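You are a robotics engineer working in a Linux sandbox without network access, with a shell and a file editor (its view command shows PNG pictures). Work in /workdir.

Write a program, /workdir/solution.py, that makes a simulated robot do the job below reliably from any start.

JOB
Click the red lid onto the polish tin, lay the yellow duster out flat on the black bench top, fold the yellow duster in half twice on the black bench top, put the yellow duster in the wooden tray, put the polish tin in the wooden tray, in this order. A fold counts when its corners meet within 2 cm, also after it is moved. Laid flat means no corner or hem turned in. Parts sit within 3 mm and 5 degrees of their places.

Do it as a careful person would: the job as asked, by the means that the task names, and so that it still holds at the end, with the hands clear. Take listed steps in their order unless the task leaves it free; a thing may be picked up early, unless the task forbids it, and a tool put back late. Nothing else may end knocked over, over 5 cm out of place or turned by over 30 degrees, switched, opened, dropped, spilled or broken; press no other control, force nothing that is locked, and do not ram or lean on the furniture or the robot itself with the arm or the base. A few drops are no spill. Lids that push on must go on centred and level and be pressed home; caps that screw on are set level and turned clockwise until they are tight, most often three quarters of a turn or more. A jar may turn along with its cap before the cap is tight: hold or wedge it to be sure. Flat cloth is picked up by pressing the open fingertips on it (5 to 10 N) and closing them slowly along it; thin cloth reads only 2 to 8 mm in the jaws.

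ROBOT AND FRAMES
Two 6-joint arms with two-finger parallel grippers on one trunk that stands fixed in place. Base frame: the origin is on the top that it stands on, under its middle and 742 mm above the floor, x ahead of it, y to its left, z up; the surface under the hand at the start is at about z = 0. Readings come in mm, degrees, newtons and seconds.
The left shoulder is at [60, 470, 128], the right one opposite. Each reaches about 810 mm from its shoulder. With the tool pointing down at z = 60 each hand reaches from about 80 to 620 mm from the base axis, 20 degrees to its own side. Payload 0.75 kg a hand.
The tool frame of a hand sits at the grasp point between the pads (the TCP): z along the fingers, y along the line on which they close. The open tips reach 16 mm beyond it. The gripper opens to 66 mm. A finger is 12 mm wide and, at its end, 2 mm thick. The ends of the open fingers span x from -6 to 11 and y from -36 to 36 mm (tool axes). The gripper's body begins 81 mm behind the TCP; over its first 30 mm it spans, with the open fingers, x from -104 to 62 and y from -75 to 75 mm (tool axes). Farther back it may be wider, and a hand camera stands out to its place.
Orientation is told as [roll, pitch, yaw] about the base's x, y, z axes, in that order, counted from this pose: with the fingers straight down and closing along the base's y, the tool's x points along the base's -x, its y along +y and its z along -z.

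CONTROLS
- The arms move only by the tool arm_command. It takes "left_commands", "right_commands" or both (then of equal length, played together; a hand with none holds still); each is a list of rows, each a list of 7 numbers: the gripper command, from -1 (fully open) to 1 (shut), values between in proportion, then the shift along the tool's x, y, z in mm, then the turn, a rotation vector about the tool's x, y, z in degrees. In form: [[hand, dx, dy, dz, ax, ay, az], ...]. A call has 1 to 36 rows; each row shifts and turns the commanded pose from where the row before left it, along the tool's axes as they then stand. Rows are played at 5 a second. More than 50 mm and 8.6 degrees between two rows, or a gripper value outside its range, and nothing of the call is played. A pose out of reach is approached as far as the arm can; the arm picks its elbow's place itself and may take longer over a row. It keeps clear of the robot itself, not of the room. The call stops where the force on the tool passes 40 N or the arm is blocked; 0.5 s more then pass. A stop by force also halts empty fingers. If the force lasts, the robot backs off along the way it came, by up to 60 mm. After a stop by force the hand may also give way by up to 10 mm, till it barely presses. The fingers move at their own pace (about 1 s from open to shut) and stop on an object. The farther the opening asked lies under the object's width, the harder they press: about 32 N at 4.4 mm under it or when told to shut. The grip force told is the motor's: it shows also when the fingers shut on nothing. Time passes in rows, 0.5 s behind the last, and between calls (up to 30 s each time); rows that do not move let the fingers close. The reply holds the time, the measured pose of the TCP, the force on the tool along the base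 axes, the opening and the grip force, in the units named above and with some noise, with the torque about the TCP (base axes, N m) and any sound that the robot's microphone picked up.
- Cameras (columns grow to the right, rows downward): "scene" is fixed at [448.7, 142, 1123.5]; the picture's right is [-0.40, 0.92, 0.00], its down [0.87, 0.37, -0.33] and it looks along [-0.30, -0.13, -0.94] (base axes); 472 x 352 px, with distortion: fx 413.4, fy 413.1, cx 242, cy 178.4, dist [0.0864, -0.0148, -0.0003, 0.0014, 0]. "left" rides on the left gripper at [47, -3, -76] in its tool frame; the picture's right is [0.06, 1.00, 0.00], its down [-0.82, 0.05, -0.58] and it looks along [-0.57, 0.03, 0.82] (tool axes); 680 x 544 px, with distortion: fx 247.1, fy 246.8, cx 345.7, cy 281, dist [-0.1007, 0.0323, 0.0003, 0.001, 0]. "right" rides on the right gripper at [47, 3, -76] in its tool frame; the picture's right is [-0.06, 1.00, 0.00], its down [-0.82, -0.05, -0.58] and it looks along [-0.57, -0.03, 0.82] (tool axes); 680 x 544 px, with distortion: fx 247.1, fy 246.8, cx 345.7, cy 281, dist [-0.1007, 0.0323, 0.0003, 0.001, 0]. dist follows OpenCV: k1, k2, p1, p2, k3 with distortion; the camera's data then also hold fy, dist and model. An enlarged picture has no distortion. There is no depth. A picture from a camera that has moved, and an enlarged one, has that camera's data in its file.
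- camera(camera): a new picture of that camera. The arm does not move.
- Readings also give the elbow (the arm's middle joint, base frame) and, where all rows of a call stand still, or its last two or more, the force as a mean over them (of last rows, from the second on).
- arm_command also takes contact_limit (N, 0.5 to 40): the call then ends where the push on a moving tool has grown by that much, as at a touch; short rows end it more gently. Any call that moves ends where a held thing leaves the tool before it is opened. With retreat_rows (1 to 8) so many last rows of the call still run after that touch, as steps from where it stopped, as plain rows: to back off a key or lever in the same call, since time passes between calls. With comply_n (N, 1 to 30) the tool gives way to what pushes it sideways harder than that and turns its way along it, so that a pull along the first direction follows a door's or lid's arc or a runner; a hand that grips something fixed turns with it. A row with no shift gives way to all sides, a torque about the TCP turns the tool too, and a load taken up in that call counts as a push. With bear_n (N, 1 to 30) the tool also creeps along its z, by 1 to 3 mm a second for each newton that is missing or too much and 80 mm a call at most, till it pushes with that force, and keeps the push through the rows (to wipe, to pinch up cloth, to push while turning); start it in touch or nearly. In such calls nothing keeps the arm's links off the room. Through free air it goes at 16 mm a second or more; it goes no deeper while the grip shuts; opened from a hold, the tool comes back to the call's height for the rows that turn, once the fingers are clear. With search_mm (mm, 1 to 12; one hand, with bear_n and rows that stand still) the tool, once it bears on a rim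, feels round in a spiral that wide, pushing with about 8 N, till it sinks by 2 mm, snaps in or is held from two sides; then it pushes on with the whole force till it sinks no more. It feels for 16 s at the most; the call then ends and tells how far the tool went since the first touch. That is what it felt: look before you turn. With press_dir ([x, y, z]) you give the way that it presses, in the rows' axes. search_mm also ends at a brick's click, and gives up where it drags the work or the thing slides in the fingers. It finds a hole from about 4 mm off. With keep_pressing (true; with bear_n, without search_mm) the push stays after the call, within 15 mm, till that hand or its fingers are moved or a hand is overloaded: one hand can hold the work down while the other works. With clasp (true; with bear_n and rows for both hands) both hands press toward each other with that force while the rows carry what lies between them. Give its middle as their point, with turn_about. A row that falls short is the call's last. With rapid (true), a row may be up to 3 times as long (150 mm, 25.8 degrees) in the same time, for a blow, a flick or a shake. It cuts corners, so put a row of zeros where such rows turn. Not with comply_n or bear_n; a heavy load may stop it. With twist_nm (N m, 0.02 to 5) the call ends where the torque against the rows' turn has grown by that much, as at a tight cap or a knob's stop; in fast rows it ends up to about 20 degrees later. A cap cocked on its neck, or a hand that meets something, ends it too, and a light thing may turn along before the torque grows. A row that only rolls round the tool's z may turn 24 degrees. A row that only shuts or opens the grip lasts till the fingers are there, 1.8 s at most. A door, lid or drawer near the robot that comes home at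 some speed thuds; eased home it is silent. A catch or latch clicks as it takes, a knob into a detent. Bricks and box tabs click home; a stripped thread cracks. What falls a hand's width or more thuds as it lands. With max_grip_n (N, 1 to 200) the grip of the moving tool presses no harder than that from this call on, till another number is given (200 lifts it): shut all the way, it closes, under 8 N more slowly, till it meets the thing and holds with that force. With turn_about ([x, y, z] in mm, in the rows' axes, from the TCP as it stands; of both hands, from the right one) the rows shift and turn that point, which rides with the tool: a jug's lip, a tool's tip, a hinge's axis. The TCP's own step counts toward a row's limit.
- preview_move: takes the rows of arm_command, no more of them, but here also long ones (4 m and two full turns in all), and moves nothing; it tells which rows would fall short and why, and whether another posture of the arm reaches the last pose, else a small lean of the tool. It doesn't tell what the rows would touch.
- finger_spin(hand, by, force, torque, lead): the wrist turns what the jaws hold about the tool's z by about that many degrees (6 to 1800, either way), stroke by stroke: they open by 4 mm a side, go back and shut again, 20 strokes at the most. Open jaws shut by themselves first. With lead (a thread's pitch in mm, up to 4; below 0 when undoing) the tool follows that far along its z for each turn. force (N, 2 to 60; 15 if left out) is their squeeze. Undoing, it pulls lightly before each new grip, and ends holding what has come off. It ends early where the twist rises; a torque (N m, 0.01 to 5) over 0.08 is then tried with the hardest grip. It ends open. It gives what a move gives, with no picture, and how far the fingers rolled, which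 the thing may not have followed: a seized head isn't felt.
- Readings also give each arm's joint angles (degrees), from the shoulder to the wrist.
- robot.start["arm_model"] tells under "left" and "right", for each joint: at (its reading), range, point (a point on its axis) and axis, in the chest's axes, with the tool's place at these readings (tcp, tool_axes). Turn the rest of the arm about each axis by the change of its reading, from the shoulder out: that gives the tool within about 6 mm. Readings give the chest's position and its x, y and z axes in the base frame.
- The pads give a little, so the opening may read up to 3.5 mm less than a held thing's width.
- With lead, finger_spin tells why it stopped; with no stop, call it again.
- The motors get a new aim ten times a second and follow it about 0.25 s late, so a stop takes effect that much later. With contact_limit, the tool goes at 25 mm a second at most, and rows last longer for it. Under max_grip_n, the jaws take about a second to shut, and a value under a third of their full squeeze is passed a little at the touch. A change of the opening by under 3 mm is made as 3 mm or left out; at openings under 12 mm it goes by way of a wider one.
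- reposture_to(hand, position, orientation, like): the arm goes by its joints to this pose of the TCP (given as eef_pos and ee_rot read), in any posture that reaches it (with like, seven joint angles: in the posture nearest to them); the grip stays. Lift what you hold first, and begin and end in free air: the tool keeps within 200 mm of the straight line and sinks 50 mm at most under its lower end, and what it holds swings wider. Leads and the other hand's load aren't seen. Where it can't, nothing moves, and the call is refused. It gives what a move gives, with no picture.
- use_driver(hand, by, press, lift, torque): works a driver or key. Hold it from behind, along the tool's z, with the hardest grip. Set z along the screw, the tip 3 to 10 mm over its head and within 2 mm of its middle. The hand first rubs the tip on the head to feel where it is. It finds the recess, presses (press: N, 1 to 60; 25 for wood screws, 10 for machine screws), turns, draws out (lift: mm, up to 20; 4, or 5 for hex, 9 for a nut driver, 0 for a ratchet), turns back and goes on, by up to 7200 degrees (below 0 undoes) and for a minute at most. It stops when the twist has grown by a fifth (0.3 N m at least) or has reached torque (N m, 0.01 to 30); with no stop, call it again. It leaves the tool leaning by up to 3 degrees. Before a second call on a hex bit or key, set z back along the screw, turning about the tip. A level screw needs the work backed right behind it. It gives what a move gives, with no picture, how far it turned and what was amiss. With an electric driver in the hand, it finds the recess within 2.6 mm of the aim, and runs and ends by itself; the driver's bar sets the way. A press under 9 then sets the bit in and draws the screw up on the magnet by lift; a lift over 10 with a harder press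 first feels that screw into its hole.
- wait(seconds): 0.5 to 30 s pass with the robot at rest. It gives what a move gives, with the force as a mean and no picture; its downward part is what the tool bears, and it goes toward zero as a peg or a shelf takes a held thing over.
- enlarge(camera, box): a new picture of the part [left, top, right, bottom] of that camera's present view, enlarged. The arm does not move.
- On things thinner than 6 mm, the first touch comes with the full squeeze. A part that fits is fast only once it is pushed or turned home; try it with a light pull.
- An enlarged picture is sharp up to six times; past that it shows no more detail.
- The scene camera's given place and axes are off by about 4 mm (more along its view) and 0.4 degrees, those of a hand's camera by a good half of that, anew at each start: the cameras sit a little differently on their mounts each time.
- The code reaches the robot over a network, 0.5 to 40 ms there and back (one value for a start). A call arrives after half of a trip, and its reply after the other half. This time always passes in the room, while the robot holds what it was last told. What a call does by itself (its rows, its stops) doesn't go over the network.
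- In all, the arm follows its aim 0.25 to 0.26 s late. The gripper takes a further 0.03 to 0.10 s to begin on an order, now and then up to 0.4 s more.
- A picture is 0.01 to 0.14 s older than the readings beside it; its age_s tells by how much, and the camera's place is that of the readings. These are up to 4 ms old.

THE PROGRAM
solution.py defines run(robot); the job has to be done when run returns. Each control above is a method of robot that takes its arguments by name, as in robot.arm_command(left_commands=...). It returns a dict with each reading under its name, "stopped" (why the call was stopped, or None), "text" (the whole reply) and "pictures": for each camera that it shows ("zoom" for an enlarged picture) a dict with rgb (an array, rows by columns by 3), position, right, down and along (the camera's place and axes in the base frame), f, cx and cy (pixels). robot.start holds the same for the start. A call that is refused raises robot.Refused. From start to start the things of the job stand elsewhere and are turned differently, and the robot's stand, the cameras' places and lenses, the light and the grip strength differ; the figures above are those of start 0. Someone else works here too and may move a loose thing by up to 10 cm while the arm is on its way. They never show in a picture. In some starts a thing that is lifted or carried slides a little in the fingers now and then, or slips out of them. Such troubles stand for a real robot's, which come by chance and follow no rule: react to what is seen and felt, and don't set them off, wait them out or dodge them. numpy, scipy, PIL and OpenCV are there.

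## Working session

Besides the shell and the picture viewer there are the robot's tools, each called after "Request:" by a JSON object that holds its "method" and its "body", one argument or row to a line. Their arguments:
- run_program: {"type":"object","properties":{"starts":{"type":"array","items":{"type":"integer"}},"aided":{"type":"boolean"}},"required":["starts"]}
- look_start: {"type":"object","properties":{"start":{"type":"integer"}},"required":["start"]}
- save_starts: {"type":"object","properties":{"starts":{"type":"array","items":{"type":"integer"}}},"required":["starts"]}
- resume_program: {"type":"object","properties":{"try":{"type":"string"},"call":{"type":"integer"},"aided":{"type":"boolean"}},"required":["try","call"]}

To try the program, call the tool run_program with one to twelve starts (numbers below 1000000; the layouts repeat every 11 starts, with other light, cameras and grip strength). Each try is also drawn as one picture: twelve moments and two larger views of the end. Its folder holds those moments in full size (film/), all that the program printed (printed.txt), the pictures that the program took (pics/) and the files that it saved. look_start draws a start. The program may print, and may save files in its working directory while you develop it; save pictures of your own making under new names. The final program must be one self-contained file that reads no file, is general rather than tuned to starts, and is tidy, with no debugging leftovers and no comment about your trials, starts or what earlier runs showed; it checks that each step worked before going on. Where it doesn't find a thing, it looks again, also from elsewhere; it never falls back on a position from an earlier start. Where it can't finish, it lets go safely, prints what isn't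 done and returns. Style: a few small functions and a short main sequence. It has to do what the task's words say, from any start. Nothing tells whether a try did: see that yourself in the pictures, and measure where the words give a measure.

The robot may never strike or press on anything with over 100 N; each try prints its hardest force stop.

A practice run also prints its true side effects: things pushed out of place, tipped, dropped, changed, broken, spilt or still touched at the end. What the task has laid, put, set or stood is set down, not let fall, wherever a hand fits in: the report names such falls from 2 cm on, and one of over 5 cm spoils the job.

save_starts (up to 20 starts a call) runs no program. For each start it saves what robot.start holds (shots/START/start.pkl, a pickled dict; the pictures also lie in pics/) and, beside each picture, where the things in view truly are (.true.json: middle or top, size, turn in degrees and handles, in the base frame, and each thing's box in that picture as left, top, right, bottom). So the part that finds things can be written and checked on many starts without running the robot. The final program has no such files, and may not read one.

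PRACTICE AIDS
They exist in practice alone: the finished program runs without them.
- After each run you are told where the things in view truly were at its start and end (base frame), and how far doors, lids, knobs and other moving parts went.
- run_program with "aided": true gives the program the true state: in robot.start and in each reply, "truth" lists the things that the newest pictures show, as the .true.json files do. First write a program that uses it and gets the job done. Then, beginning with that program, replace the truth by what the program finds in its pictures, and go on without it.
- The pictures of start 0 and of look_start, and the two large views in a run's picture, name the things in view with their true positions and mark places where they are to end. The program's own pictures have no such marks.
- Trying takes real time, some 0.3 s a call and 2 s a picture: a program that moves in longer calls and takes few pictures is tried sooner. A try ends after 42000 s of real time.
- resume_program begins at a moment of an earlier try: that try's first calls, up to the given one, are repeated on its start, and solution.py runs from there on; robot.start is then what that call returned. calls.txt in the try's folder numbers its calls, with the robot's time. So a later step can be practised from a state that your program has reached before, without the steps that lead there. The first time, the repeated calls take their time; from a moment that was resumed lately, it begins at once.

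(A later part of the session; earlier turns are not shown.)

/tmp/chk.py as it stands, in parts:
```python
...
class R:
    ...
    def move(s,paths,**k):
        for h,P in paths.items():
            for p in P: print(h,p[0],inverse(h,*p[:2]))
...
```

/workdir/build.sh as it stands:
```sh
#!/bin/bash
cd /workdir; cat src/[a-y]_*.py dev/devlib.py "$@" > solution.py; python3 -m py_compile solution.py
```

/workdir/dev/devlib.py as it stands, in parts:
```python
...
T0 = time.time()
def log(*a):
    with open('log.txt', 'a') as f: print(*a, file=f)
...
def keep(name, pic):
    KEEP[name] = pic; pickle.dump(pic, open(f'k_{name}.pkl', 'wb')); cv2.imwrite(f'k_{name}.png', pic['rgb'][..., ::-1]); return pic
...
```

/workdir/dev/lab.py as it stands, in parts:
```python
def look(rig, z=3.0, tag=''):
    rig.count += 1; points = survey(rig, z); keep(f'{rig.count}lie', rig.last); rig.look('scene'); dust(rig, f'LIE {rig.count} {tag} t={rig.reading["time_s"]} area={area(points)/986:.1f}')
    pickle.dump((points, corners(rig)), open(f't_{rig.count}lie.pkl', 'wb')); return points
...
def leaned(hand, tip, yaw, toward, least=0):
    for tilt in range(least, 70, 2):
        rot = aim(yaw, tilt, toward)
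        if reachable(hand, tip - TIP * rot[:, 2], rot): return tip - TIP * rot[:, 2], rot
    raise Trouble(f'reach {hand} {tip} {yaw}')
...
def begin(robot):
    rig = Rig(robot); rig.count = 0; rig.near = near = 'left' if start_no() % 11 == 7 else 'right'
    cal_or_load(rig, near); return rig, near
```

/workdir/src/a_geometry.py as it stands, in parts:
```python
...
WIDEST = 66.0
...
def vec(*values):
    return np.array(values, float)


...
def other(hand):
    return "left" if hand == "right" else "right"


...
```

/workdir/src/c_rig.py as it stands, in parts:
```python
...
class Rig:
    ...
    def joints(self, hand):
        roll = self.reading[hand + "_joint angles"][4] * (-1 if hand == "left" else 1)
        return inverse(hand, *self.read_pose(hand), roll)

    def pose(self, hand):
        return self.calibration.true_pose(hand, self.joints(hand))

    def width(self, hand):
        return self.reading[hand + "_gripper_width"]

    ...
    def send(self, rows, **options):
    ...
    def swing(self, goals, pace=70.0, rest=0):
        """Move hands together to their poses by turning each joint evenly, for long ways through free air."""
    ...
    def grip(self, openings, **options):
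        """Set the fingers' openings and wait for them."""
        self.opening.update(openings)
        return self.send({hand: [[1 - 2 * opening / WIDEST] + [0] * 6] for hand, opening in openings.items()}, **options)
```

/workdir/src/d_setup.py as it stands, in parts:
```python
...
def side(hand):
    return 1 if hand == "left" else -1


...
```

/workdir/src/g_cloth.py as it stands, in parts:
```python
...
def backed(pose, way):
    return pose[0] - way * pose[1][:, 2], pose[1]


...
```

View /workdir/v/b.png

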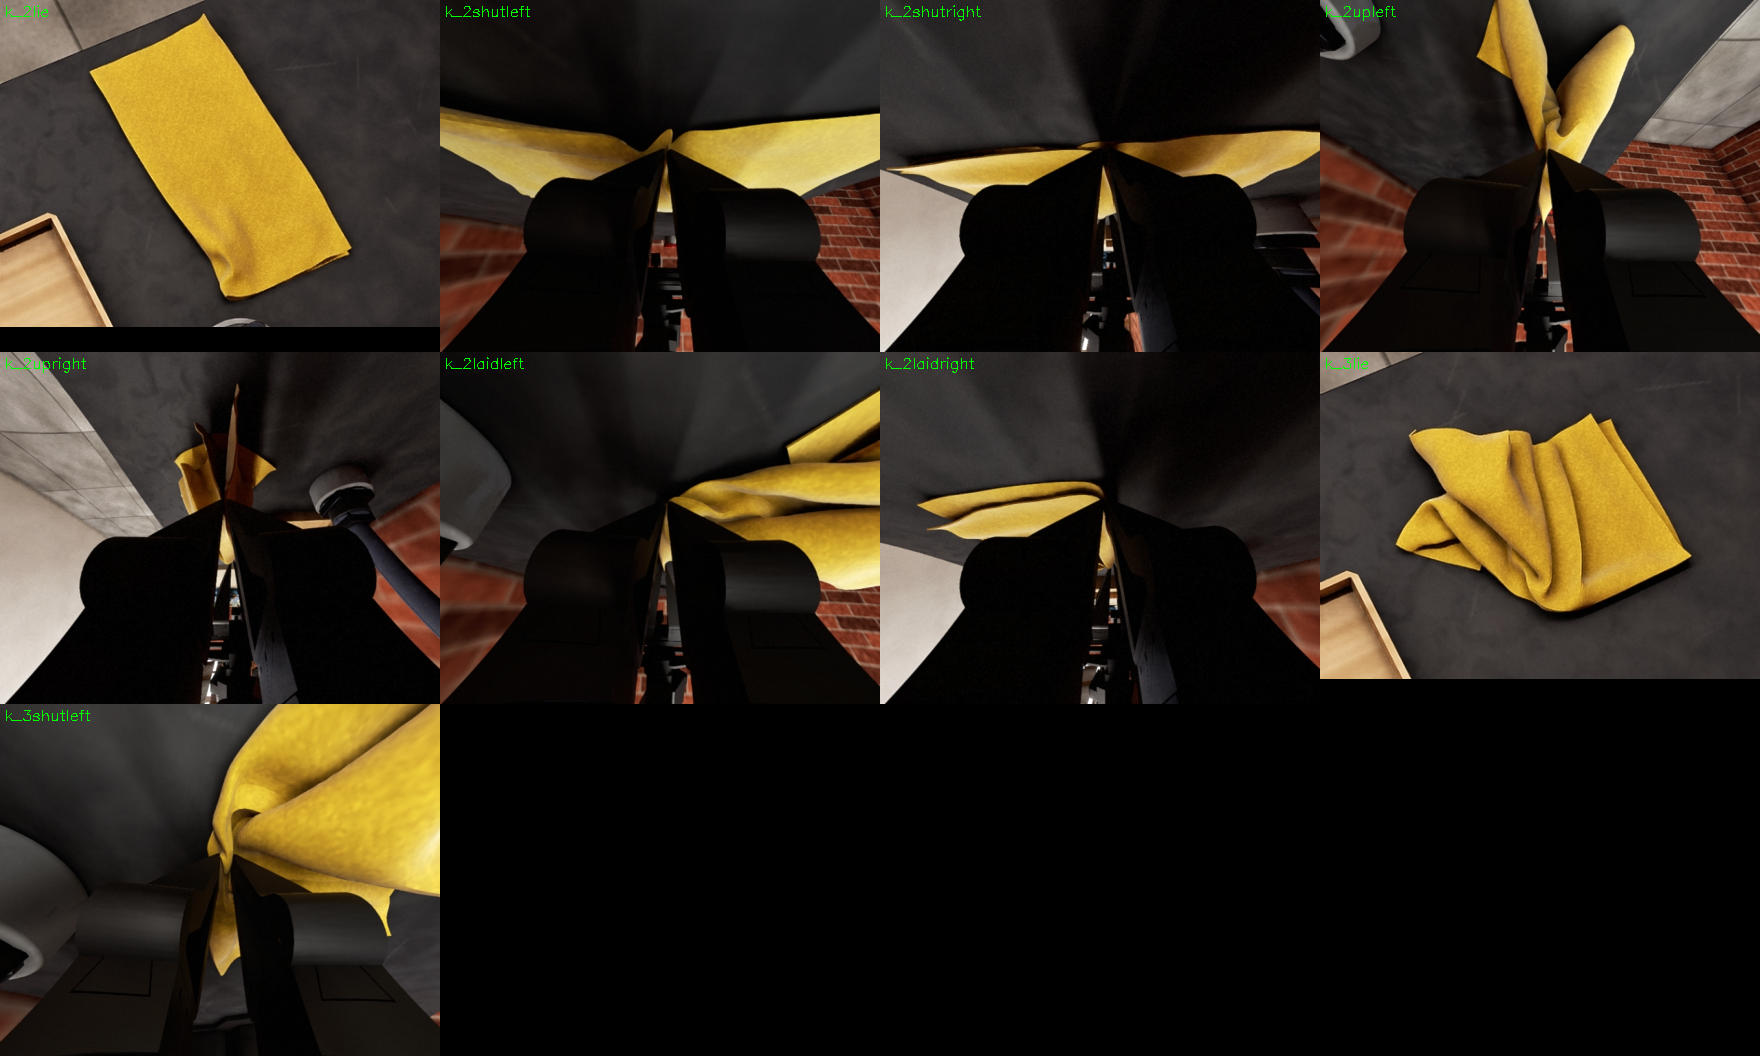

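```bash
cd /workdir && grep -n "" runs/016_start6/calls.txt | sed -n '230,275p' | cut -d: -f2 | tr '\n' ';'; cat > dev/e10.py <<'E'
def nip2(rig, hand, pose, opening, force, step):
    g = lambda o: 1 - 2 * o / WIDEST
    rig.swing({hand: (*backed(pose, 60), opening)})
    rig.move({hand: [backed(pose, 10)]}, pace=25, ease=True)
    rows = [[g(opening), 0, 0, 0, 0, 0, 0]] * 4 + ([[g(o), 0.01, 0, 0, 0, 0, 0] for o in np.arange(opening - step, 0, -step)] if step else []) + [[1, 0, 0, 0, 0, 0, 0]]
    t = rig.reading['time_s']
    rig.send({hand: rows}, bear_n=force, press_dir=[float(v) for v in -pose[1][2]]); rig.command[hand], rig.opening[hand] = rig.joints(hand), 0
    w, e, dt = rig.width(hand), rig.pose(hand)[0] - pose[0], rig.reading['time_s'] - t
    rig.move({hand: [(rig.pose(hand)[0] + 22 * Z, pose[1])]}, pace=12, rest=1); rig.count += 1; keep(f'{rig.count}{hand}_{opening}_{force}_{step}', rig.look(hand))
    log('nip', hand, opening, force, step, 'w', w, rig.width(hand), 'err', e, 'dt', round(dt, 1), 'real', int(time.time() - T0))
    rig.move({hand: [(pose[0] + 10 * Z, pose[1])]}, pace=12); rig.grip({hand: WIDEST}); rig.move({hand: [backed(pose, 70)]})
def run(robot):
    rig, near = begin(robot); far, s = other(near), side(near)
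    for x, params in ((230, (66, 10, 3)), (335, (40, 10, 3)), (135, (66, 10, 0)), (240, (50, 16, 3)), (320, (50, 5, 3))):
        points = look(rig); row = points[abs(points[:, 0] - x) < 20]
        nip2(rig, near, leaned(near, vec(x, row[:, 1].min() + 16, 0), 90, 90, 28), *params)
    look(rig)
E
./build.sh dev/lab.py dev/e10.py
```

```text
230 290.5 s camera;231 290.5 s enlarge;232 290.5 s camera;233 290.5 s camera;234 290.6 s enlarge;235 290.6 s camera;236 291.5 s arm_command;237 291.5 s camera;238 291.5 s enlarge;239 291.6 s camera;240 294.5 s arm_command;241 296.2 s arm_command;242 297.0 s arm_command;243 297.7 s arm_command;244 298.4 s arm_command;245 299.1 s arm_command;246 301.0 s arm_command;247 301.0 s camera;248 307.2 s arm_command;249 307.2 s camera;250 308.5 s arm_command;251 310.6 s arm_command;252 310.6 s camera;253 310.7 s camera;254 310.7 s camera;255 315.0 s arm_command;256 315.0 s camera;257 319.0 s arm_command;258 319.0 s camera;259 319.0 s camera;260 319.0 s camera;261 321.2 s arm_command;262 322.1 s arm_command;263 325.4 s arm_command;264 325.4 s camera;265 325.4 s enlarge;266 325.4 s camera;267 328.1 s arm_command;268 329.9 s arm_command;269 330.6 s arm_command;270 331.5 s arm_command;271 333.4 s arm_command;272 333.4 s camera;273 339.6 s arm_command;274 339.6 s camera;275 340.9 s arm_command;
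```

```bash
cd /workdir && ls && cat dev/e10.py && cat dev/lab.py && wc -l src/*.py dev/*.py
```

```text
__pycache__
build.sh
dev
pics
runs
shots
solution.py
src
start0
v
def nip2(rig, hand, pose, opening, force, step):
    g = lambda o: 1 - 2 * o / WIDEST
    rig.swing({hand: (*backed(pose, 60), opening)})
    rig.move({hand: [backed(pose, 10)]}, pace=25, ease=True)
    rows = [[g(opening), 0, 0, 0, 0, 0, 0]] * 4 + ([[g(o), 0.01, 0, 0, 0, 0, 0] for o in np.arange(opening - step, 0, -step)] if step else []) + [[1, 0, 0, 0, 0, 0, 0]]
    t = rig.reading['time_s']
    rig.send({hand: rows}, bear_n=force, press_dir=[float(v) for v in -pose[1][2]]); rig.command[hand], rig.opening[hand] = rig.joints(hand), 0
    w, e, dt = rig.width(hand), rig.pose(hand)[0] - pose[0], rig.reading['time_s'] - t
    rig.move({hand: [(rig.pose(hand)[0] + 22 * Z, pose[1])]}, pace=12, rest=1); rig.count += 1; keep(f'{rig.count}{hand}_{opening}_{force}_{step}', rig.look(hand))
    log('nip', hand, opening, force, step, 'w', w, rig.width(hand), 'err', e, 'dt', round(dt, 1), 'real', int(time.time() - T0))
    rig.move({hand: [(pose[0] + 10 * Z, pose[1])]}, pace=12); rig.grip({hand: WIDEST}); rig.move({hand: [backed(pose, 70)]})
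def run(robot):
    rig, near = begin(robot); far, s = other(near), side(near)
    for x, params in ((230, (66, 10, 3)), (335, (40, 10, 3)), (135, (66, 10, 0)), (240, (50, 16, 3)), (320, (50, 5, 3))):
        points = look(rig); row = points[abs(points[:, 0] - x) < 20]
        nip2(rig, near, leaned(near, vec(x, row[:, 1].min() + 16, 0), 90, 90, 28), *params)
    look(rig)
def look(rig, z=3.0, tag=''):
    rig.count += 1; points = survey(rig, z); keep(f'{rig.count}lie', rig.last); rig.look('scene'); dust(rig, f'LIE {rig.count} {tag} t={rig.reading["time_s"]} area={area(points)/986:.1f}')
    pickle.dump((points, corners(rig)), open(f't_{rig.count}lie.pkl', 'wb')); return points
def quad(points):
    box = cv2.boxPoints(cv2.minAreaRect(np.float32(points[:, :2]))); box = np.c_[box, np.zeros(4)]
    out = []
    for k in range(4):
        d = unit(unit(box[k] - box[k - 1]) + unit(box[k] - box[(k + 1) % 4])); out.append(at(points[(points @ d).argmax()], 0))
    return np.array(out)
def nip(rig, poses, inward, opening, force=8):
    rig.swing({hand: (*backed(pose, 90), opening) for hand, pose in poses.items()})
    rig.move({hand: [backed(pose, 40), backed(pose, 12)] for hand, pose in poses.items()}, pace=20, ease=True)
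    rig.settle({hand: backed(pose, 11) for hand, pose in poses.items()}, 2.0)
    rig.move({hand: [backed(pose, 3)] for hand, pose in poses.items()}, pace=8)
    for hand, pose in poses.items():
        g = lambda o: 1 - 2 * o / WIDEST
        rows = [[g(o), 0, 0, 0, 0, 0, 0] for o in (opening, opening, opening, 0)]
        a = rig.pose(hand)[0] - pose[0]
        rig.send({hand: rows}, bear_n=force, press_dir=[float(v) for v in -pose[1][2]]); rig.command[hand], rig.opening[hand] = rig.joints(hand), 0
        log('   pinched', hand, a, '->', rig.pose(hand)[0] - pose[0], 'turn', turn_between(pose[1], rig.pose(hand)[1]), rig.width(hand), rig.reading[hand + '_ft_force'], rig.reading['stopped'], rig.reading['time_s'])
        keep(f'{rig.count}shut{hand}', rig.look(hand))
    rig.move({hand: [(rig.pose(hand)[0] + 20 * Z, pose[1])] for hand, pose in poses.items()}, pace=10, rest=1); log('   lifted', [rig.width(hand) for hand in poses])
    return holds_cloth(rig, poses)
VAR = {'perp': (9, 15, 90, 36), 'along': (17, 8, 0, 24), 'diag': (16, 16, 45, 36), 'diag2': (13, 13, 45, 36), 'diag3': (19, 19, 45, 44)}
def shots(rig, tag):
    for h in HANDS: keep(f'{rig.count}{tag}{h}', rig.look(h))
    rig.look('scene'); dust(rig, tag)
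def release(rig, outward_ways, mode):
    hands = list(outward_ways); shots(rig, 'laid')
    rig.grip({hand: 50 for hand in hands}); shots(rig, 'open')
    if mode == 1:
        rig.move({hand: [(p + 48 * outward_ways[hand], R)] for hand in hands for p, R in [rig.pose(hand)]}, pace=12); show(rig, 'swept', hands); shots(rig, 'swept')
    rig.move({hand: [backed(rig.pose(hand), 60)] for hand in hands}, pace=20)
def grips(points, ends, variant):
    a, b, angle, opening = VAR[variant]; out = {}
    for hand in ends:
        along = unit(ends[other(hand)] - ends[hand]); inward = np.cross(Z, along); inward *= np.sign(inward @ (points.mean(0) - ends[hand]))
        out[hand] = ends[hand] + a * along + b * inward, np.cos(np.radians(angle)) * along + np.sin(np.radians(angle)) * inward
    return out, opening
def relay(rig, near, points, variant, mode, stretch=0):
    far, s = other(near), side(near)
    Q = quad(points); front = sorted(sorted(Q, key=lambda c: -c[0])[:2], key=lambda c: c[1] * s); ends = dict(zip((far, near), front)); log('quad', np.int32(Q).tolist(), variant, mode, stretch)
    G, opening = grips(points, ends, variant); plan = {}
    spots = {h: G[h][0] for h in HANDS}; a, b, angle, _ = VAR[variant]
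    span = SIDE - 2 * (a + 2.5) - 0.5 * opening * np.cos(np.radians(angle)) + stretch
    paths = sheet_paths(near, spots, span, 0.0)
    for hand, sign in ((near, 1), (far, -1)):
        tw = paths[hand][-1][1]
        paths[hand] = paths[hand][:5] + [(vec(x, s * (145 + sign * span / 2), z), tw) for x, z in [(485, 300), (430, 280), (375, 260), *np.linspace((375, 260), (112, 22), 7)[1:], (100, 6)]]
    for hand in HANDS:
        for _, yaw, pose in sorted(pinch_poses(hand, spots[hand], bearing(G[hand][1])), key=lambda option: option[0]):
            poses = route(hand, [tip for tip, _ in paths[hand]], [yaw + turned for _, turned in paths[hand]])
            if poses: plan[hand] = pose, poses; log('  yaw', hand, yaw, 'closing', bearing(G[hand][1])); break
    if nip(rig, {h: plan[h][0] for h in HANDS}, {h: G[h][1] for h in HANDS}, opening):
        if rig.move({hand: plan[hand][1][:6] for hand in HANDS}, pace=35, rest=3):
            show(rig, 'hang'); keep(f'{rig.count}hang', rig.look('scene')); dust(rig, 'hang')
            rig.move({hand: plan[hand][1][6:] for hand in HANDS}, pace=25)
        rig.settle({hand: plan[hand][1][-1] for hand in HANDS}, 2.5, 1)
        show(rig, 'laid'); release(rig, {near: unit(vec(-1, s, 0)), far: unit(vec(-1, -s, 0))}, mode)
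    else: let_go(rig, HANDS)
def leaned(hand, tip, yaw, toward, least=0):
    for tilt in range(least, 70, 2):
        rot = aim(yaw, tilt, toward)
        if reachable(hand, tip - TIP * rot[:, 2], rot): return tip - TIP * rot[:, 2], rot
    raise Trouble(f'reach {hand} {tip} {yaw}')
def midfold(rig, near, edges, inset, opening, least, end_middle, end_bearing, way, yaw0, low):
    far, s = other(near), side(near)
    line = unit(edges[near] - edges[far]); spots = {near: edges[near] - inset * line, far: edges[far] + inset * line}
    span = norm(spots[near] - spots[far]); b0 = bearing(line); tw = wrap(end_bearing - b0); mid = (spots[near] + spots[far]) / 2
    sign = {near: 1, far: -1}
    hang = end_middle - 200 * way
    path = [(at(mid, 0), 0), (at(mid, 20), 0), (at(mid, 90), 0), (at(mid, 170), 0)] + [(at(mid + k * (hang - mid), 170), k * tw) for k in (0.25, 0.5, 0.75, 1)]
    path += [(at(hang + d * way, z), tw) for d, z in ((5, 150), (60, 125), (125, 70), (180, 22), (200, low))]
    poses = {}
    for hand in HANDS:
        poses[hand] = []
        for m, t in path:
            tip = m + sign[hand] * span / 2 * heading(b0 + t); yaw = b0 + t + yaw0[hand]
            poses[hand].append(leaned(hand, tip, yaw, (b0 + t + (180 if hand == near else 0)) if least or not t else outward(hand, tip), least))
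    log('midfold', spots, [inverse(h, *poses[h][k]) for h in HANDS for k in (0, 7, -1)])
    if not nip(rig, {h: poses[h][0] for h in HANDS}, None, opening): let_go(rig, HANDS); return False
    rig.move({h: poses[h][2:4] for h in HANDS}, pace=25, rest=1); show(rig, 'up'); shots(rig, 'up')
    rig.move({h: poses[h][4:8] for h in HANDS}, pace=30, rest=3); show(rig, 'hang'); keep(f'{rig.count}hang', rig.look('scene')); dust(rig, 'hang')
    rig.move({h: poses[h][8:] for h in HANDS}, pace=20); show(rig, 'laid'); shots(rig, 'laid')
    drop(rig, {h: poses[h][-1] for h in HANDS}, way); return True
def drop(rig, poses, way):
    rig.move({h: [(p + 14 * way, R, 30), (p + 28 * way, R, WIDEST), (p + 36 * way + 12 * Z, R), (p + 36 * way + 70 * Z, R)] for h, (p, R) in poses.items()}, pace=16)
def to_tray(rig, near, points, tray, inset, opening):
    far, s = other(near), side(near)
    Q = quad(points); a, b = sorted(Q, key=lambda c: c[0])[:2]; along = unit(a - b); inward = np.cross(Z, along); inward *= np.sign(inward[0])
    edge = (a + b) / 2; edge = min([p for p in points if abs((p - edge) @ along) < 10], key=lambda p: p @ inward)
    spot = at(edge + inset * inward, 0); yaw = bearing(inward) + 90 * s
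    pose = leaned(far, spot, yaw, yaw); log('to tray', spot, yaw)
    if not nip(rig, {far: pose}, None, opening, 10): let_go(rig, [far]); return False
    way = heading(tray[1]); way *= np.sign(-s * way[1]); across = np.cross(Z, way); across *= np.sign(across[0])
    end = tray[0] + 88 * way + 10 * across; hang = end - 195 * way; tw = wrap(bearing(way) - bearing(-inward))
    path = [(at(spot + 10 * inward, 50), 0), (at(spot + 50 * inward, 130), 0), (at(spot + 60 * inward, 200), 0)]
    path += [(at(path[-1][0] + k * (hang - path[-1][0]), 200), k * tw) for k in (0.33, 0.66, 1)]
    path += [(at(hang + d * way, z + 6), tw) for d, z in ((5, 150), (60, 122), (120, 70), (175, 26), (195, 16))]
    poses = [leaned(far, tip, yaw + t, outward(far, tip)) for tip, t in path]
    rig.move({far: poses[:3]}, pace=25, rest=1); show(rig, 'up'); shots(rig, 'up')
    rig.move({far: poses[3:6]}, pace=30, rest=3); show(rig, 'hang'); keep(f'{rig.count}hang', rig.look('scene')); dust(rig, 'hang')
    rig.move({far: poses[6:]}, pace=20); show(rig, 'laid'); shots(rig, 'laid')
    drop(rig, {far: poses[-1]}, 0.6 * way); return True
def begin(robot):
    rig = Rig(robot); rig.count = 0; rig.near = near = 'left' if start_no() % 11 == 7 else 'right'
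    cal_or_load(rig, near); return rig, near
   214 src/a_geometry.py
   124 src/b_calib.py
   129 src/c_rig.py
    47 src/d_setup.py
    93 src/e_find.py
   147 src/f_tin.py
   183 src/g_cloth.py
    96 dev/ba.py
    19 dev/caltest.py
    15 dev/camerr.py
    28 dev/devlib.py
    26 dev/e1.py
    17 dev/e10.py
    21 dev/e2.py
    15 dev/e3.py
    41 dev/e4.py
    45 dev/e5.py
    30 dev/e6.py
    16 dev/e7.py
    43 dev/e8.py
    15 dev/e9.py
    29 dev/fake.py
    17 dev/fit.py
    14 dev/fr.py
   107 dev/lab.py
   108 dev/lib0.py
    18 dev/mont.py
    15 dev/o1.py
     9 dev/o2.py
    23 dev/o3.py
    20 dev/o4.py
    22 dev/o5.py
    19 dev/seq.py
    11 dev/t1.py
  1776 total
```

```bash
cd /workdir && cat src/a_geometry.py src/c_rig.py src/d_setup.py
```

```text
"""Close the polish tin, lay the duster out, fold it twice and put both in the tray.

Lengths are in mm, angles in degrees and places in the base frame, with the bench top at z = 0.
A pose is a pair (point, rotation matrix) of a hand's tool.
"""
from collections import namedtuple

import cv2
import numpy as np
from scipy.optimize import least_squares
from scipy.spatial.transform import Rotation

HANDS = ("left", "right")
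SHOULDER = {"left": np.array([60.0, 470, 128]), "right": np.array([60.0, -470, 128])}
UPPER_ARM, FOREARM, TOOL = np.array([60.0, 0, 300]), np.array([0.0, 0, 300]), 200.0
JOINT_LOW, JOINT_HIGH = (-165, -95, 36, -165, -95, -160), (165, 66, 168, 165, 118, 160)
X, Y, Z = np.eye(3)
FINGERS_DOWN = np.diag([-1.0, 1, -1])
FLANGE = np.array([[0.0, 0, 1], [0, 1, 0], [-1, 0, 0]])
TIP = 16.0  # the fingertips reach this far beyond the tool point
WIDEST = 66.0


class Trouble(Exception):
    """A step cannot be finished."""


# ---------------------------------------------------------------- geometry

def vec(*values):
    return np.array(values, float)


def norm(v):
    return np.linalg.norm(v, axis=-1)


def unit(v):
    return v / norm(v)[..., None]


def at(point, z):
    """The point's place on the bench, at height z."""
    return vec(point[0], point[1], z)


def turn(rotation_vector):
    return cv2.Rodrigues(np.radians(np.asarray(rotation_vector, float)))[0]


def turn_between(a, b):
    """Rotation vector from orientation a to b, in the axes of a."""
    return Rotation.from_matrix(a.T @ b).as_rotvec(degrees=True)


def bearing(v):
    return np.degrees(np.arctan2(v[1], v[0]))


def heading(angle):
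    return turn(angle * Z) @ X


def wrap(angle):
    return (angle + 180) % 360 - 180


def aim(yaw, tilt=0.0, toward=None):
    """Fingers down with the camera looking along `yaw`, then leaned to point `toward` a bearing."""
    toward = yaw if toward is None else toward
    return turn(-tilt * heading(toward + 90)) @ turn(yaw * Z) @ FINGERS_DOWN


def outward(hand, point):
    return bearing(at(point, 0) - SHOULDER[hand])


def other(hand):
    return "left" if hand == "right" else "right"


def forward(hand, q):
    """Tool pose for the six joint angles."""
    waist = turn(q[0] * Z)
    fore = waist @ turn((q[1] + q[2]) * Y)
    wrist = SHOULDER[hand] + waist @ turn(q[1] * Y) @ UPPER_ARM + fore @ FOREARM
    rot = fore @ turn(-90 * Y) @ turn(q[3] * X) @ turn(q[4] * Y) @ turn(q[5] * X) @ FLANGE
    return wrist + TOOL * rot[:, 2], rot


def inverse(hand, point, rot, roll=0.0):
    """Joint angles for a tool pose, in the wrist posture whose forearm roll is nearest to `roll`."""
    wrist = point - TOOL * rot[:, 2] - SHOULDER[hand]
    reach, upper, lower = norm(wrist[:2]), norm(UPPER_ARM), norm(FOREARM)
    spread = (upper ** 2 + wrist @ wrist - lower ** 2) / (2 * upper * norm(wrist))
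    lean = np.arctan2(reach, wrist[2]) - np.arccos(np.clip(spread, -1, 1))
    fore = np.degrees(np.arctan2(reach - upper * np.sin(lean), wrist[2] - upper * np.cos(lean)))
    shoulder = np.degrees(lean - np.arctan2(UPPER_ARM[0], UPPER_ARM[2]))
    w = (turn(bearing(wrist) * Z) @ turn((fore - 90) * Y)).T @ rot @ FLANGE.T
    a, c = np.degrees(np.arctan2(w[1, 0], -w[2, 0])), np.degrees(np.arctan2(w[0, 1], w[0, 2]))
    b = np.degrees(np.arccos(np.clip(w[0, 0], -1, 1)))
    if abs(wrap(a - roll)) > 90:
        a, b, c = wrap(a + 180), -b, wrap(c + 180)
    return vec(bearing(wrist), shoulder, fore - shoulder, a, b, c)


def reachable(hand, point, rot):
    q = inverse(hand, point, rot)
    return bool(np.all(q > JOINT_LOW) and np.all(q < JOINT_HIGH))


def reaching(hand, tip, yaw, toward=None, most=80):
    """The pose with the fingertips at `tip`, leaned toward a bearing no more than the arm needs; None if there is none."""
    for tilt in range(0, most + 1, 2):
        rot = aim(yaw, tilt, outward(hand, tip) if toward is None else toward)
        if reachable(hand, tip - TIP * rot[:, 2], rot):
            return tip - TIP * rot[:, 2], rot
    return None


def trunk_room(point, rot):
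    """How far the gripper's body stays from the robot's leaning trunk."""
    body = point + vec(*[(x, y, z) for x in (-104, -20, 62) for y in (-75, 0, 75) for z in (-81, -130)]) @ rot.T
    return norm(body[:, :2] + np.outer(0.24 * (body[:, 2] - 50), X[:2])).min() - 22


# ---------------------------------------------------------------- pictures

def lens(picture):
    matrix = np.array([[picture["f"], 0, picture["cx"]], [0, picture.get("fy", picture["f"]), picture["cy"]], [0, 0, 1]])
    return matrix, np.asarray(picture.get("dist", np.zeros(5)), float)


def camera_axes(picture):
    return np.column_stack([picture["right"], picture["down"], picture["along"]])


def placed(picture, position, axes):
    return {**picture, "position": position, "right": axes[:, 0], "down": axes[:, 1], "along": axes[:, 2]}


def project(picture, points):
    """Pixels of points; those beside or behind the camera fall far outside the picture."""
    local = (np.reshape(points, (-1, 3)) - picture["position"]) @ camera_axes(picture)
    matrix, (k1, k2, p1, p2, k3) = lens(picture)
    ahead = local[:, 2] > 0.4 * norm(local)
    x, y = (local[:, :2] / np.where(ahead, local[:, 2], 1)[:, None]).T
    r2 = x * x + y * y
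    k = 1 + r2 * (k1 + r2 * (k2 + r2 * k3))
    bent = np.column_stack([x * k + 2 * p1 * x * y + p2 * (r2 + 2 * x * x), y * k + p1 * (r2 + 2 * y * y) + 2 * p2 * x * y])
    return np.where(ahead[:, None], bent * matrix.diagonal()[:2] + matrix[:2, 2], -1e4)


def rays(picture, pixels):
    pixels = np.reshape(pixels, (-1, 1, 2)).astype(float)
    flat = cv2.undistortPointsIter(pixels, *lens(picture), None, None, (3, 40, 1e-6))[:, 0]
    return unit(np.column_stack([flat, np.ones(len(flat))]) @ camera_axes(picture).T)


def on_level(picture, pixels, z=0.0):
    """Where the pixels' rays meet the level plane at height z."""
    ways = rays(picture, pixels)
    return picture["position"] + ways * ((z - picture["position"][2]) / np.minimum(ways[:, 2:], -1e-3))


class Map:
    """A square grid on the bench, into which pictures are drawn as seen from straight above."""

    def __init__(self, middle, half, step):
        self.origin, self.step = np.asarray(middle[:2]) - half, step
        self.size = int(2 * half / step)
        self.places = self.place(np.stack(np.meshgrid(range(self.size), range(self.size)), -1))

    def place(self, cells, z=0.0):
        flat = self.origin + np.asarray(cells, float) * self.step
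        return np.concatenate([flat, np.full_like(flat[..., :1], z)], -1)

    def cell(self, points):
        return (np.asarray(points)[..., :2] - self.origin) / self.step

    def draw(self, picture, *layers, z=0.0):
        pixels = project(picture, self.places + z * Z).reshape(self.size, self.size, 2).astype(np.float32)
        return [cv2.remap(layer, pixels, None, cv2.INTER_LINEAR) for layer in layers]


def blur(image, sigma):
    return cv2.GaussianBlur(np.asarray(image, np.float32), (0, 0), sigma)


def disc(radius):
    return cv2.getStructuringElement(cv2.MORPH_ELLIPSE, (2 * int(radius) + 1,) * 2)


def patches(mask, least=1):
    """The connected parts of a mask with at least so many pixels, the largest first."""
    count, labels, stats, _ = cv2.connectedComponentsWithStats(mask.astype(np.uint8))
    return [labels == i for i in sorted(range(1, count), key=lambda i: -stats[i, 4]) if stats[i, 4] >= least]


def outline(mask):
    contours = cv2.findContours(mask.astype(np.uint8), cv2.RETR_EXTERNAL, cv2.CHAIN_APPROX_NONE)[0]
    return max(contours, key=len)[:, 0].astype(float)


def past_fingers(picture):
    """Mask of the pixels that the open fingers leave free; all of them for the scene camera."""
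    height, width = picture["rgb"].shape[:2]
    if picture["camera"] == "scene":
        return np.ones((height, width), np.uint8)
    rim = [(-1.8, -1.6), (1.8, -1.6), (1.8, -0.12), (1.1, -0.1), (0.3, -0.31), (0.24, -0.08), (0.55, 0.82), (0.68, 1.3),
           (-0.68, 1.3), (-0.57, 0.82), (-0.24, -0.08), (-0.29, -0.31), (-1.15, -0.14), (-1.8, -0.15)]
    matrix = lens(picture)[0]
    return cv2.fillPoly(np.zeros((height, width), np.uint8), [np.int32(rim * matrix.diagonal()[:2] + matrix[:2, 2])], 1)


# ---------------------------------------------------------------- the robot

class Rig:
    """The two arms and three cameras, moved and read in true coordinates."""

    PLAY = vec(0.33, 0.46, 0.42, 0.15, 0.12, 0.25)  # how far friction keeps each joint behind its command

    def __init__(self, robot):
        self.robot, self.reading, self.calibration = robot, dict(robot.start), Calibration()
        self.command, self.heard = {hand: self.joints(hand) for hand in HANDS}, ""
        self.opening = {hand: WIDEST if self.width(hand) > 60 else 0.0 for hand in HANDS}
        self.scene = self.tagged("scene", robot.start["pictures"].get("scene") or robot.camera(camera="scene")["pictures"]["scene"])

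    def read_pose(self, hand):
        rot = Rotation.from_euler("xyz", self.reading[hand + "_ee_rot"], degrees=True).as_matrix() @ FINGERS_DOWN
        return vec(*self.reading[hand + "_eef_pos"]), rot

    def joints(self, hand):
        roll = self.reading[hand + "_joint angles"][4] * (-1 if hand == "left" else 1)
        return inverse(hand, *self.read_pose(hand), roll)

    def pose(self, hand):
        return self.calibration.true_pose(hand, self.joints(hand))

    def width(self, hand):
        return self.reading[hand + "_gripper_width"]

    def tagged(self, camera, picture):
        point, rot = (np.zeros(3), np.eye(3)) if camera == "scene" else self.read_pose(camera)
        mount = rot.T @ (picture["position"] - point), rot.T @ camera_axes(picture)
        joints = None if camera == "scene" else self.joints(camera)
        return self.calibration.correct({**picture, "camera": camera, "mount": mount, "joints": joints})

    def look(self, camera):
        reply = self.robot.camera(camera=camera)
        self.reading.update(reply)
        picture = self.tagged(camera, reply["pictures"][camera])
        if camera == "scene":
            self.scene = picture
        return picture

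    def look_at(self, middle, half):
        """The scene camera's enlarged picture of a square of the bench."""
        scene = self.calibration.correct(self.scene)
        pixels = project(scene, [middle + half * heading(angle) for angle in range(0, 360, 45)])
        size = vec(*scene["rgb"].shape[1::-1])
        low = np.clip(pixels.min(0), 0, size - 24)
        box = [int(v) for v in (*low, *np.clip(pixels.max(0), low + 24, size))]
        return self.tagged("scene", self.robot.enlarge(camera="scene", box=box)["pictures"]["zoom"])

    def play(self, tracks, rest=0, **options):
        """Send each hand along its track of (joint angles, opening), one entry a row. True if nothing stopped it."""
        rows, ends = {}, {}
        for hand, track in tracks.items():
            before, rows[hand] = self.joints(hand), []
            lag, (point, rot) = self.command[hand] - before, forward(hand, self.command[hand])
            for q, opening in track:
                lag, before = np.clip(lag + 5 * wrap(q - before), -self.PLAY, self.PLAY), q
                to_point, to_rot = forward(hand, q + lag)
                rows[hand].append([float(v) for v in (1 - 2 * opening / WIDEST, *rot.T @ (to_point - point), *turn_between(rot, to_rot))])
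                point, rot = to_point, to_rot
            rows[hand] += [rows[hand][-1][:1] + [0] * 6] * rest
            ends[hand], self.opening[hand] = before + lag, track[-1][1]
        finished = self.send(rows, **options)
        for hand in tracks:
            lag = np.clip(wrap(ends[hand] - self.joints(hand)), -self.PLAY, self.PLAY)
            self.command[hand] = self.joints(hand) + lag * finished
        return finished

    def send(self, rows, **options):
        steps = np.concatenate(list(rows.values()))
        if norm(steps[:, 1:4]).max() > 49.5 or norm(steps[:, 4:]).max() > 8.5:
            options["rapid"] = True
        for first in range(0, len(next(iter(rows.values()))), 36):
            self.reading.update(self.robot.arm_command(**{hand + "_commands": r[first:first + 36] for hand, r in rows.items()}, **options))
            self.heard += " ".join(line for line in self.reading["text"].splitlines() if line.startswith("heard"))
            if self.reading["stopped"]:
                return False
        return True

    def move(self, paths, pace=45.0, ease=False, rest=0, **options):
        """Move hands together in straight lines through their poses, at `pace` mm a row. A third entry sets the opening."""
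        now = {hand: (*self.pose(hand), self.opening[hand]) for hand in paths}
        tracks = {hand: [(self.joints(hand), None)] for hand in paths}
        for goals in zip(*paths.values()):
            goals = {hand: (*goal, now[hand][2])[:3] for hand, goal in zip(paths, goals)}
            twist = {hand: turn_between(now[hand][1], goals[hand][1]) for hand in paths}
            length = max(max(norm(goals[hand][0] - now[hand][0]) / pace, norm(twist[hand]) / max(pace / 4, 6)) for hand in paths)
            shares = np.linspace(0, 1, int(np.ceil(length * (1.3 if ease else 1) + 1e-6)) + 1)[1:]
            for share in shares - np.sin(2 * np.pi * shares) / 10 if ease else shares:
                for hand, (point, rot, _) in now.items():
                    pose = point + share * (goals[hand][0] - point), rot @ turn(share * twist[hand])
                    tracks[hand].append((self.calibration.joints_for(hand, *pose, tracks[hand][-1][0][3]), goals[hand][2]))
            now = goals
        return self.play({hand: track[1:] for hand, track in tracks.items()}, rest, **options)

    def swing(self, goals, pace=70.0, rest=0):
        """Move hands together to their poses by turning each joint evenly, for long ways through free air."""
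        starts = {hand: self.joints(hand) for hand in goals}
        ends = {hand: self.calibration.joints_for(hand, *goal[:2]) for hand, goal in goals.items()}
        length = 1.0
        for hand in goals:
            poses = [forward(hand, q) for q in np.linspace(starts[hand], ends[hand], 9)]
            for (a, rot_a), (b, rot_b) in zip(poses, poses[1:]):
                length = max(length, 8 * norm(b - a) / pace, 32 * norm(turn_between(rot_a, rot_b)) / pace)
        shares = np.linspace(0, 1, int(np.ceil(length)) + 2)[1:]
        shares -= np.sin(2 * np.pi * shares) / 16
        return self.play({hand: [(starts[hand] + share * (ends[hand] - starts[hand]), (*goal, self.opening[hand])[2]) for share in shares]
                          for hand, goal in goals.items()}, rest)

    def settle(self, goals, within=2.0, tries=3):
        """Correct the hands' poses till they are within so many mm of their goals. True if they are."""
        for left in range(tries, -1, -1):
            off = {hand: [goal] for hand, goal in goals.items() if norm(self.pose(hand)[0] - goal[0]) > within}
            if not off or not left:
                return not off
            self.move(off)

    def bear(self, hand, force, openings):
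        """Press along the fingers with this force, for one row per opening."""
        self.send({hand: [[1 - 2 * opening / WIDEST] + [0] * 6 for opening in openings]}, bear_n=force)
        self.command[hand], self.opening[hand] = self.joints(hand), openings[-1]

    def grip(self, openings, **options):
        """Set the fingers' openings and wait for them."""
        self.opening.update(openings)
        return self.send({hand: [[1 - 2 * opening / WIDEST] + [0] * 6] for hand, opening in openings.items()}, **options)


# ---------------------------------------------------------------- getting ready

def side(hand):
    return 1 if hand == "left" else -1


def parked(hand):
    return vec(280, 490 * side(hand), 220), aim(0), WIDEST


def rise(rig, height=130.0):
    """Bring hands that are low straight up."""
    low = {hand: [(at(point, height), rot)] for hand in HANDS for point, rot in [rig.pose(hand)] if point[2] < height - 10}
    for hand, [(point, rot)] in low.items():
        if not reachable(hand, point, rot):
            low[hand] = [(point - 50 * heading(outward(hand, point)), rot)]
    if low:
        rig.move(low)


def park(rig, rest=0):
    rise(rig)
    away = {hand: parked(hand) for hand in HANDS if norm(rig.pose(hand)[0] - parked(hand)[0]) > 20 or rig.opening[hand] < WIDEST}
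    if away:
        rig.swing(away, rest=rest)


def calibrate(rig, near):
    """Look at the free part of the bench, on the near hand's side, from many postures and with all cameras."""
    s, far = side(near), other(near)
    tours = {near: [(300, 320, 230, 0, 0, 0), (260, 220, 150, -70, 0, 0), (290, 80, 150, -60, 0, 0), (260, 60, 280, 0, 25, 0),
                    (210, 130, 160, 0, 45, 0), (230, 170, 170, 30, 35, 70), (240, 200, 150, 70, 0, 0), (280, 260, 200, 20, -20, 20)],
             far: [(270, -60, 250, 0, 10, 0), (260, 0, 150, -60, 0, 0), (250, 20, 170, -20, 35, -50), (250, 130, 150, 0, 40, 0),
                   (250, 60, 280, 20, 35, 0), (250, 20, 150, 60, 10, 0), (290, -20, 190, 30, 30, 50)]}
    pictures = []
    rig.swing({hand: parked(hand) for hand in HANDS})
    pictures += [rig.look_at(vec(x, y * s, 0), 130) for x, y in ((250, 30), (250, 250), (120, 150))]
    for hand, tour in tours.items():
        for x, y, z, yaw, tilt, toward in tour:
            point = vec(x, y * s, z)
            rig.swing({hand: (point, aim(outward(hand, point) - s * yaw, tilt, outward(hand, point) - s * toward))}, rest=2)
            pictures.append(rig.look(hand))
        rig.swing({hand: parked(hand)})
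    rig.calibration, shared = fit_calibration(pictures, vec(220, 130 * s))
    return pictures, shared
```

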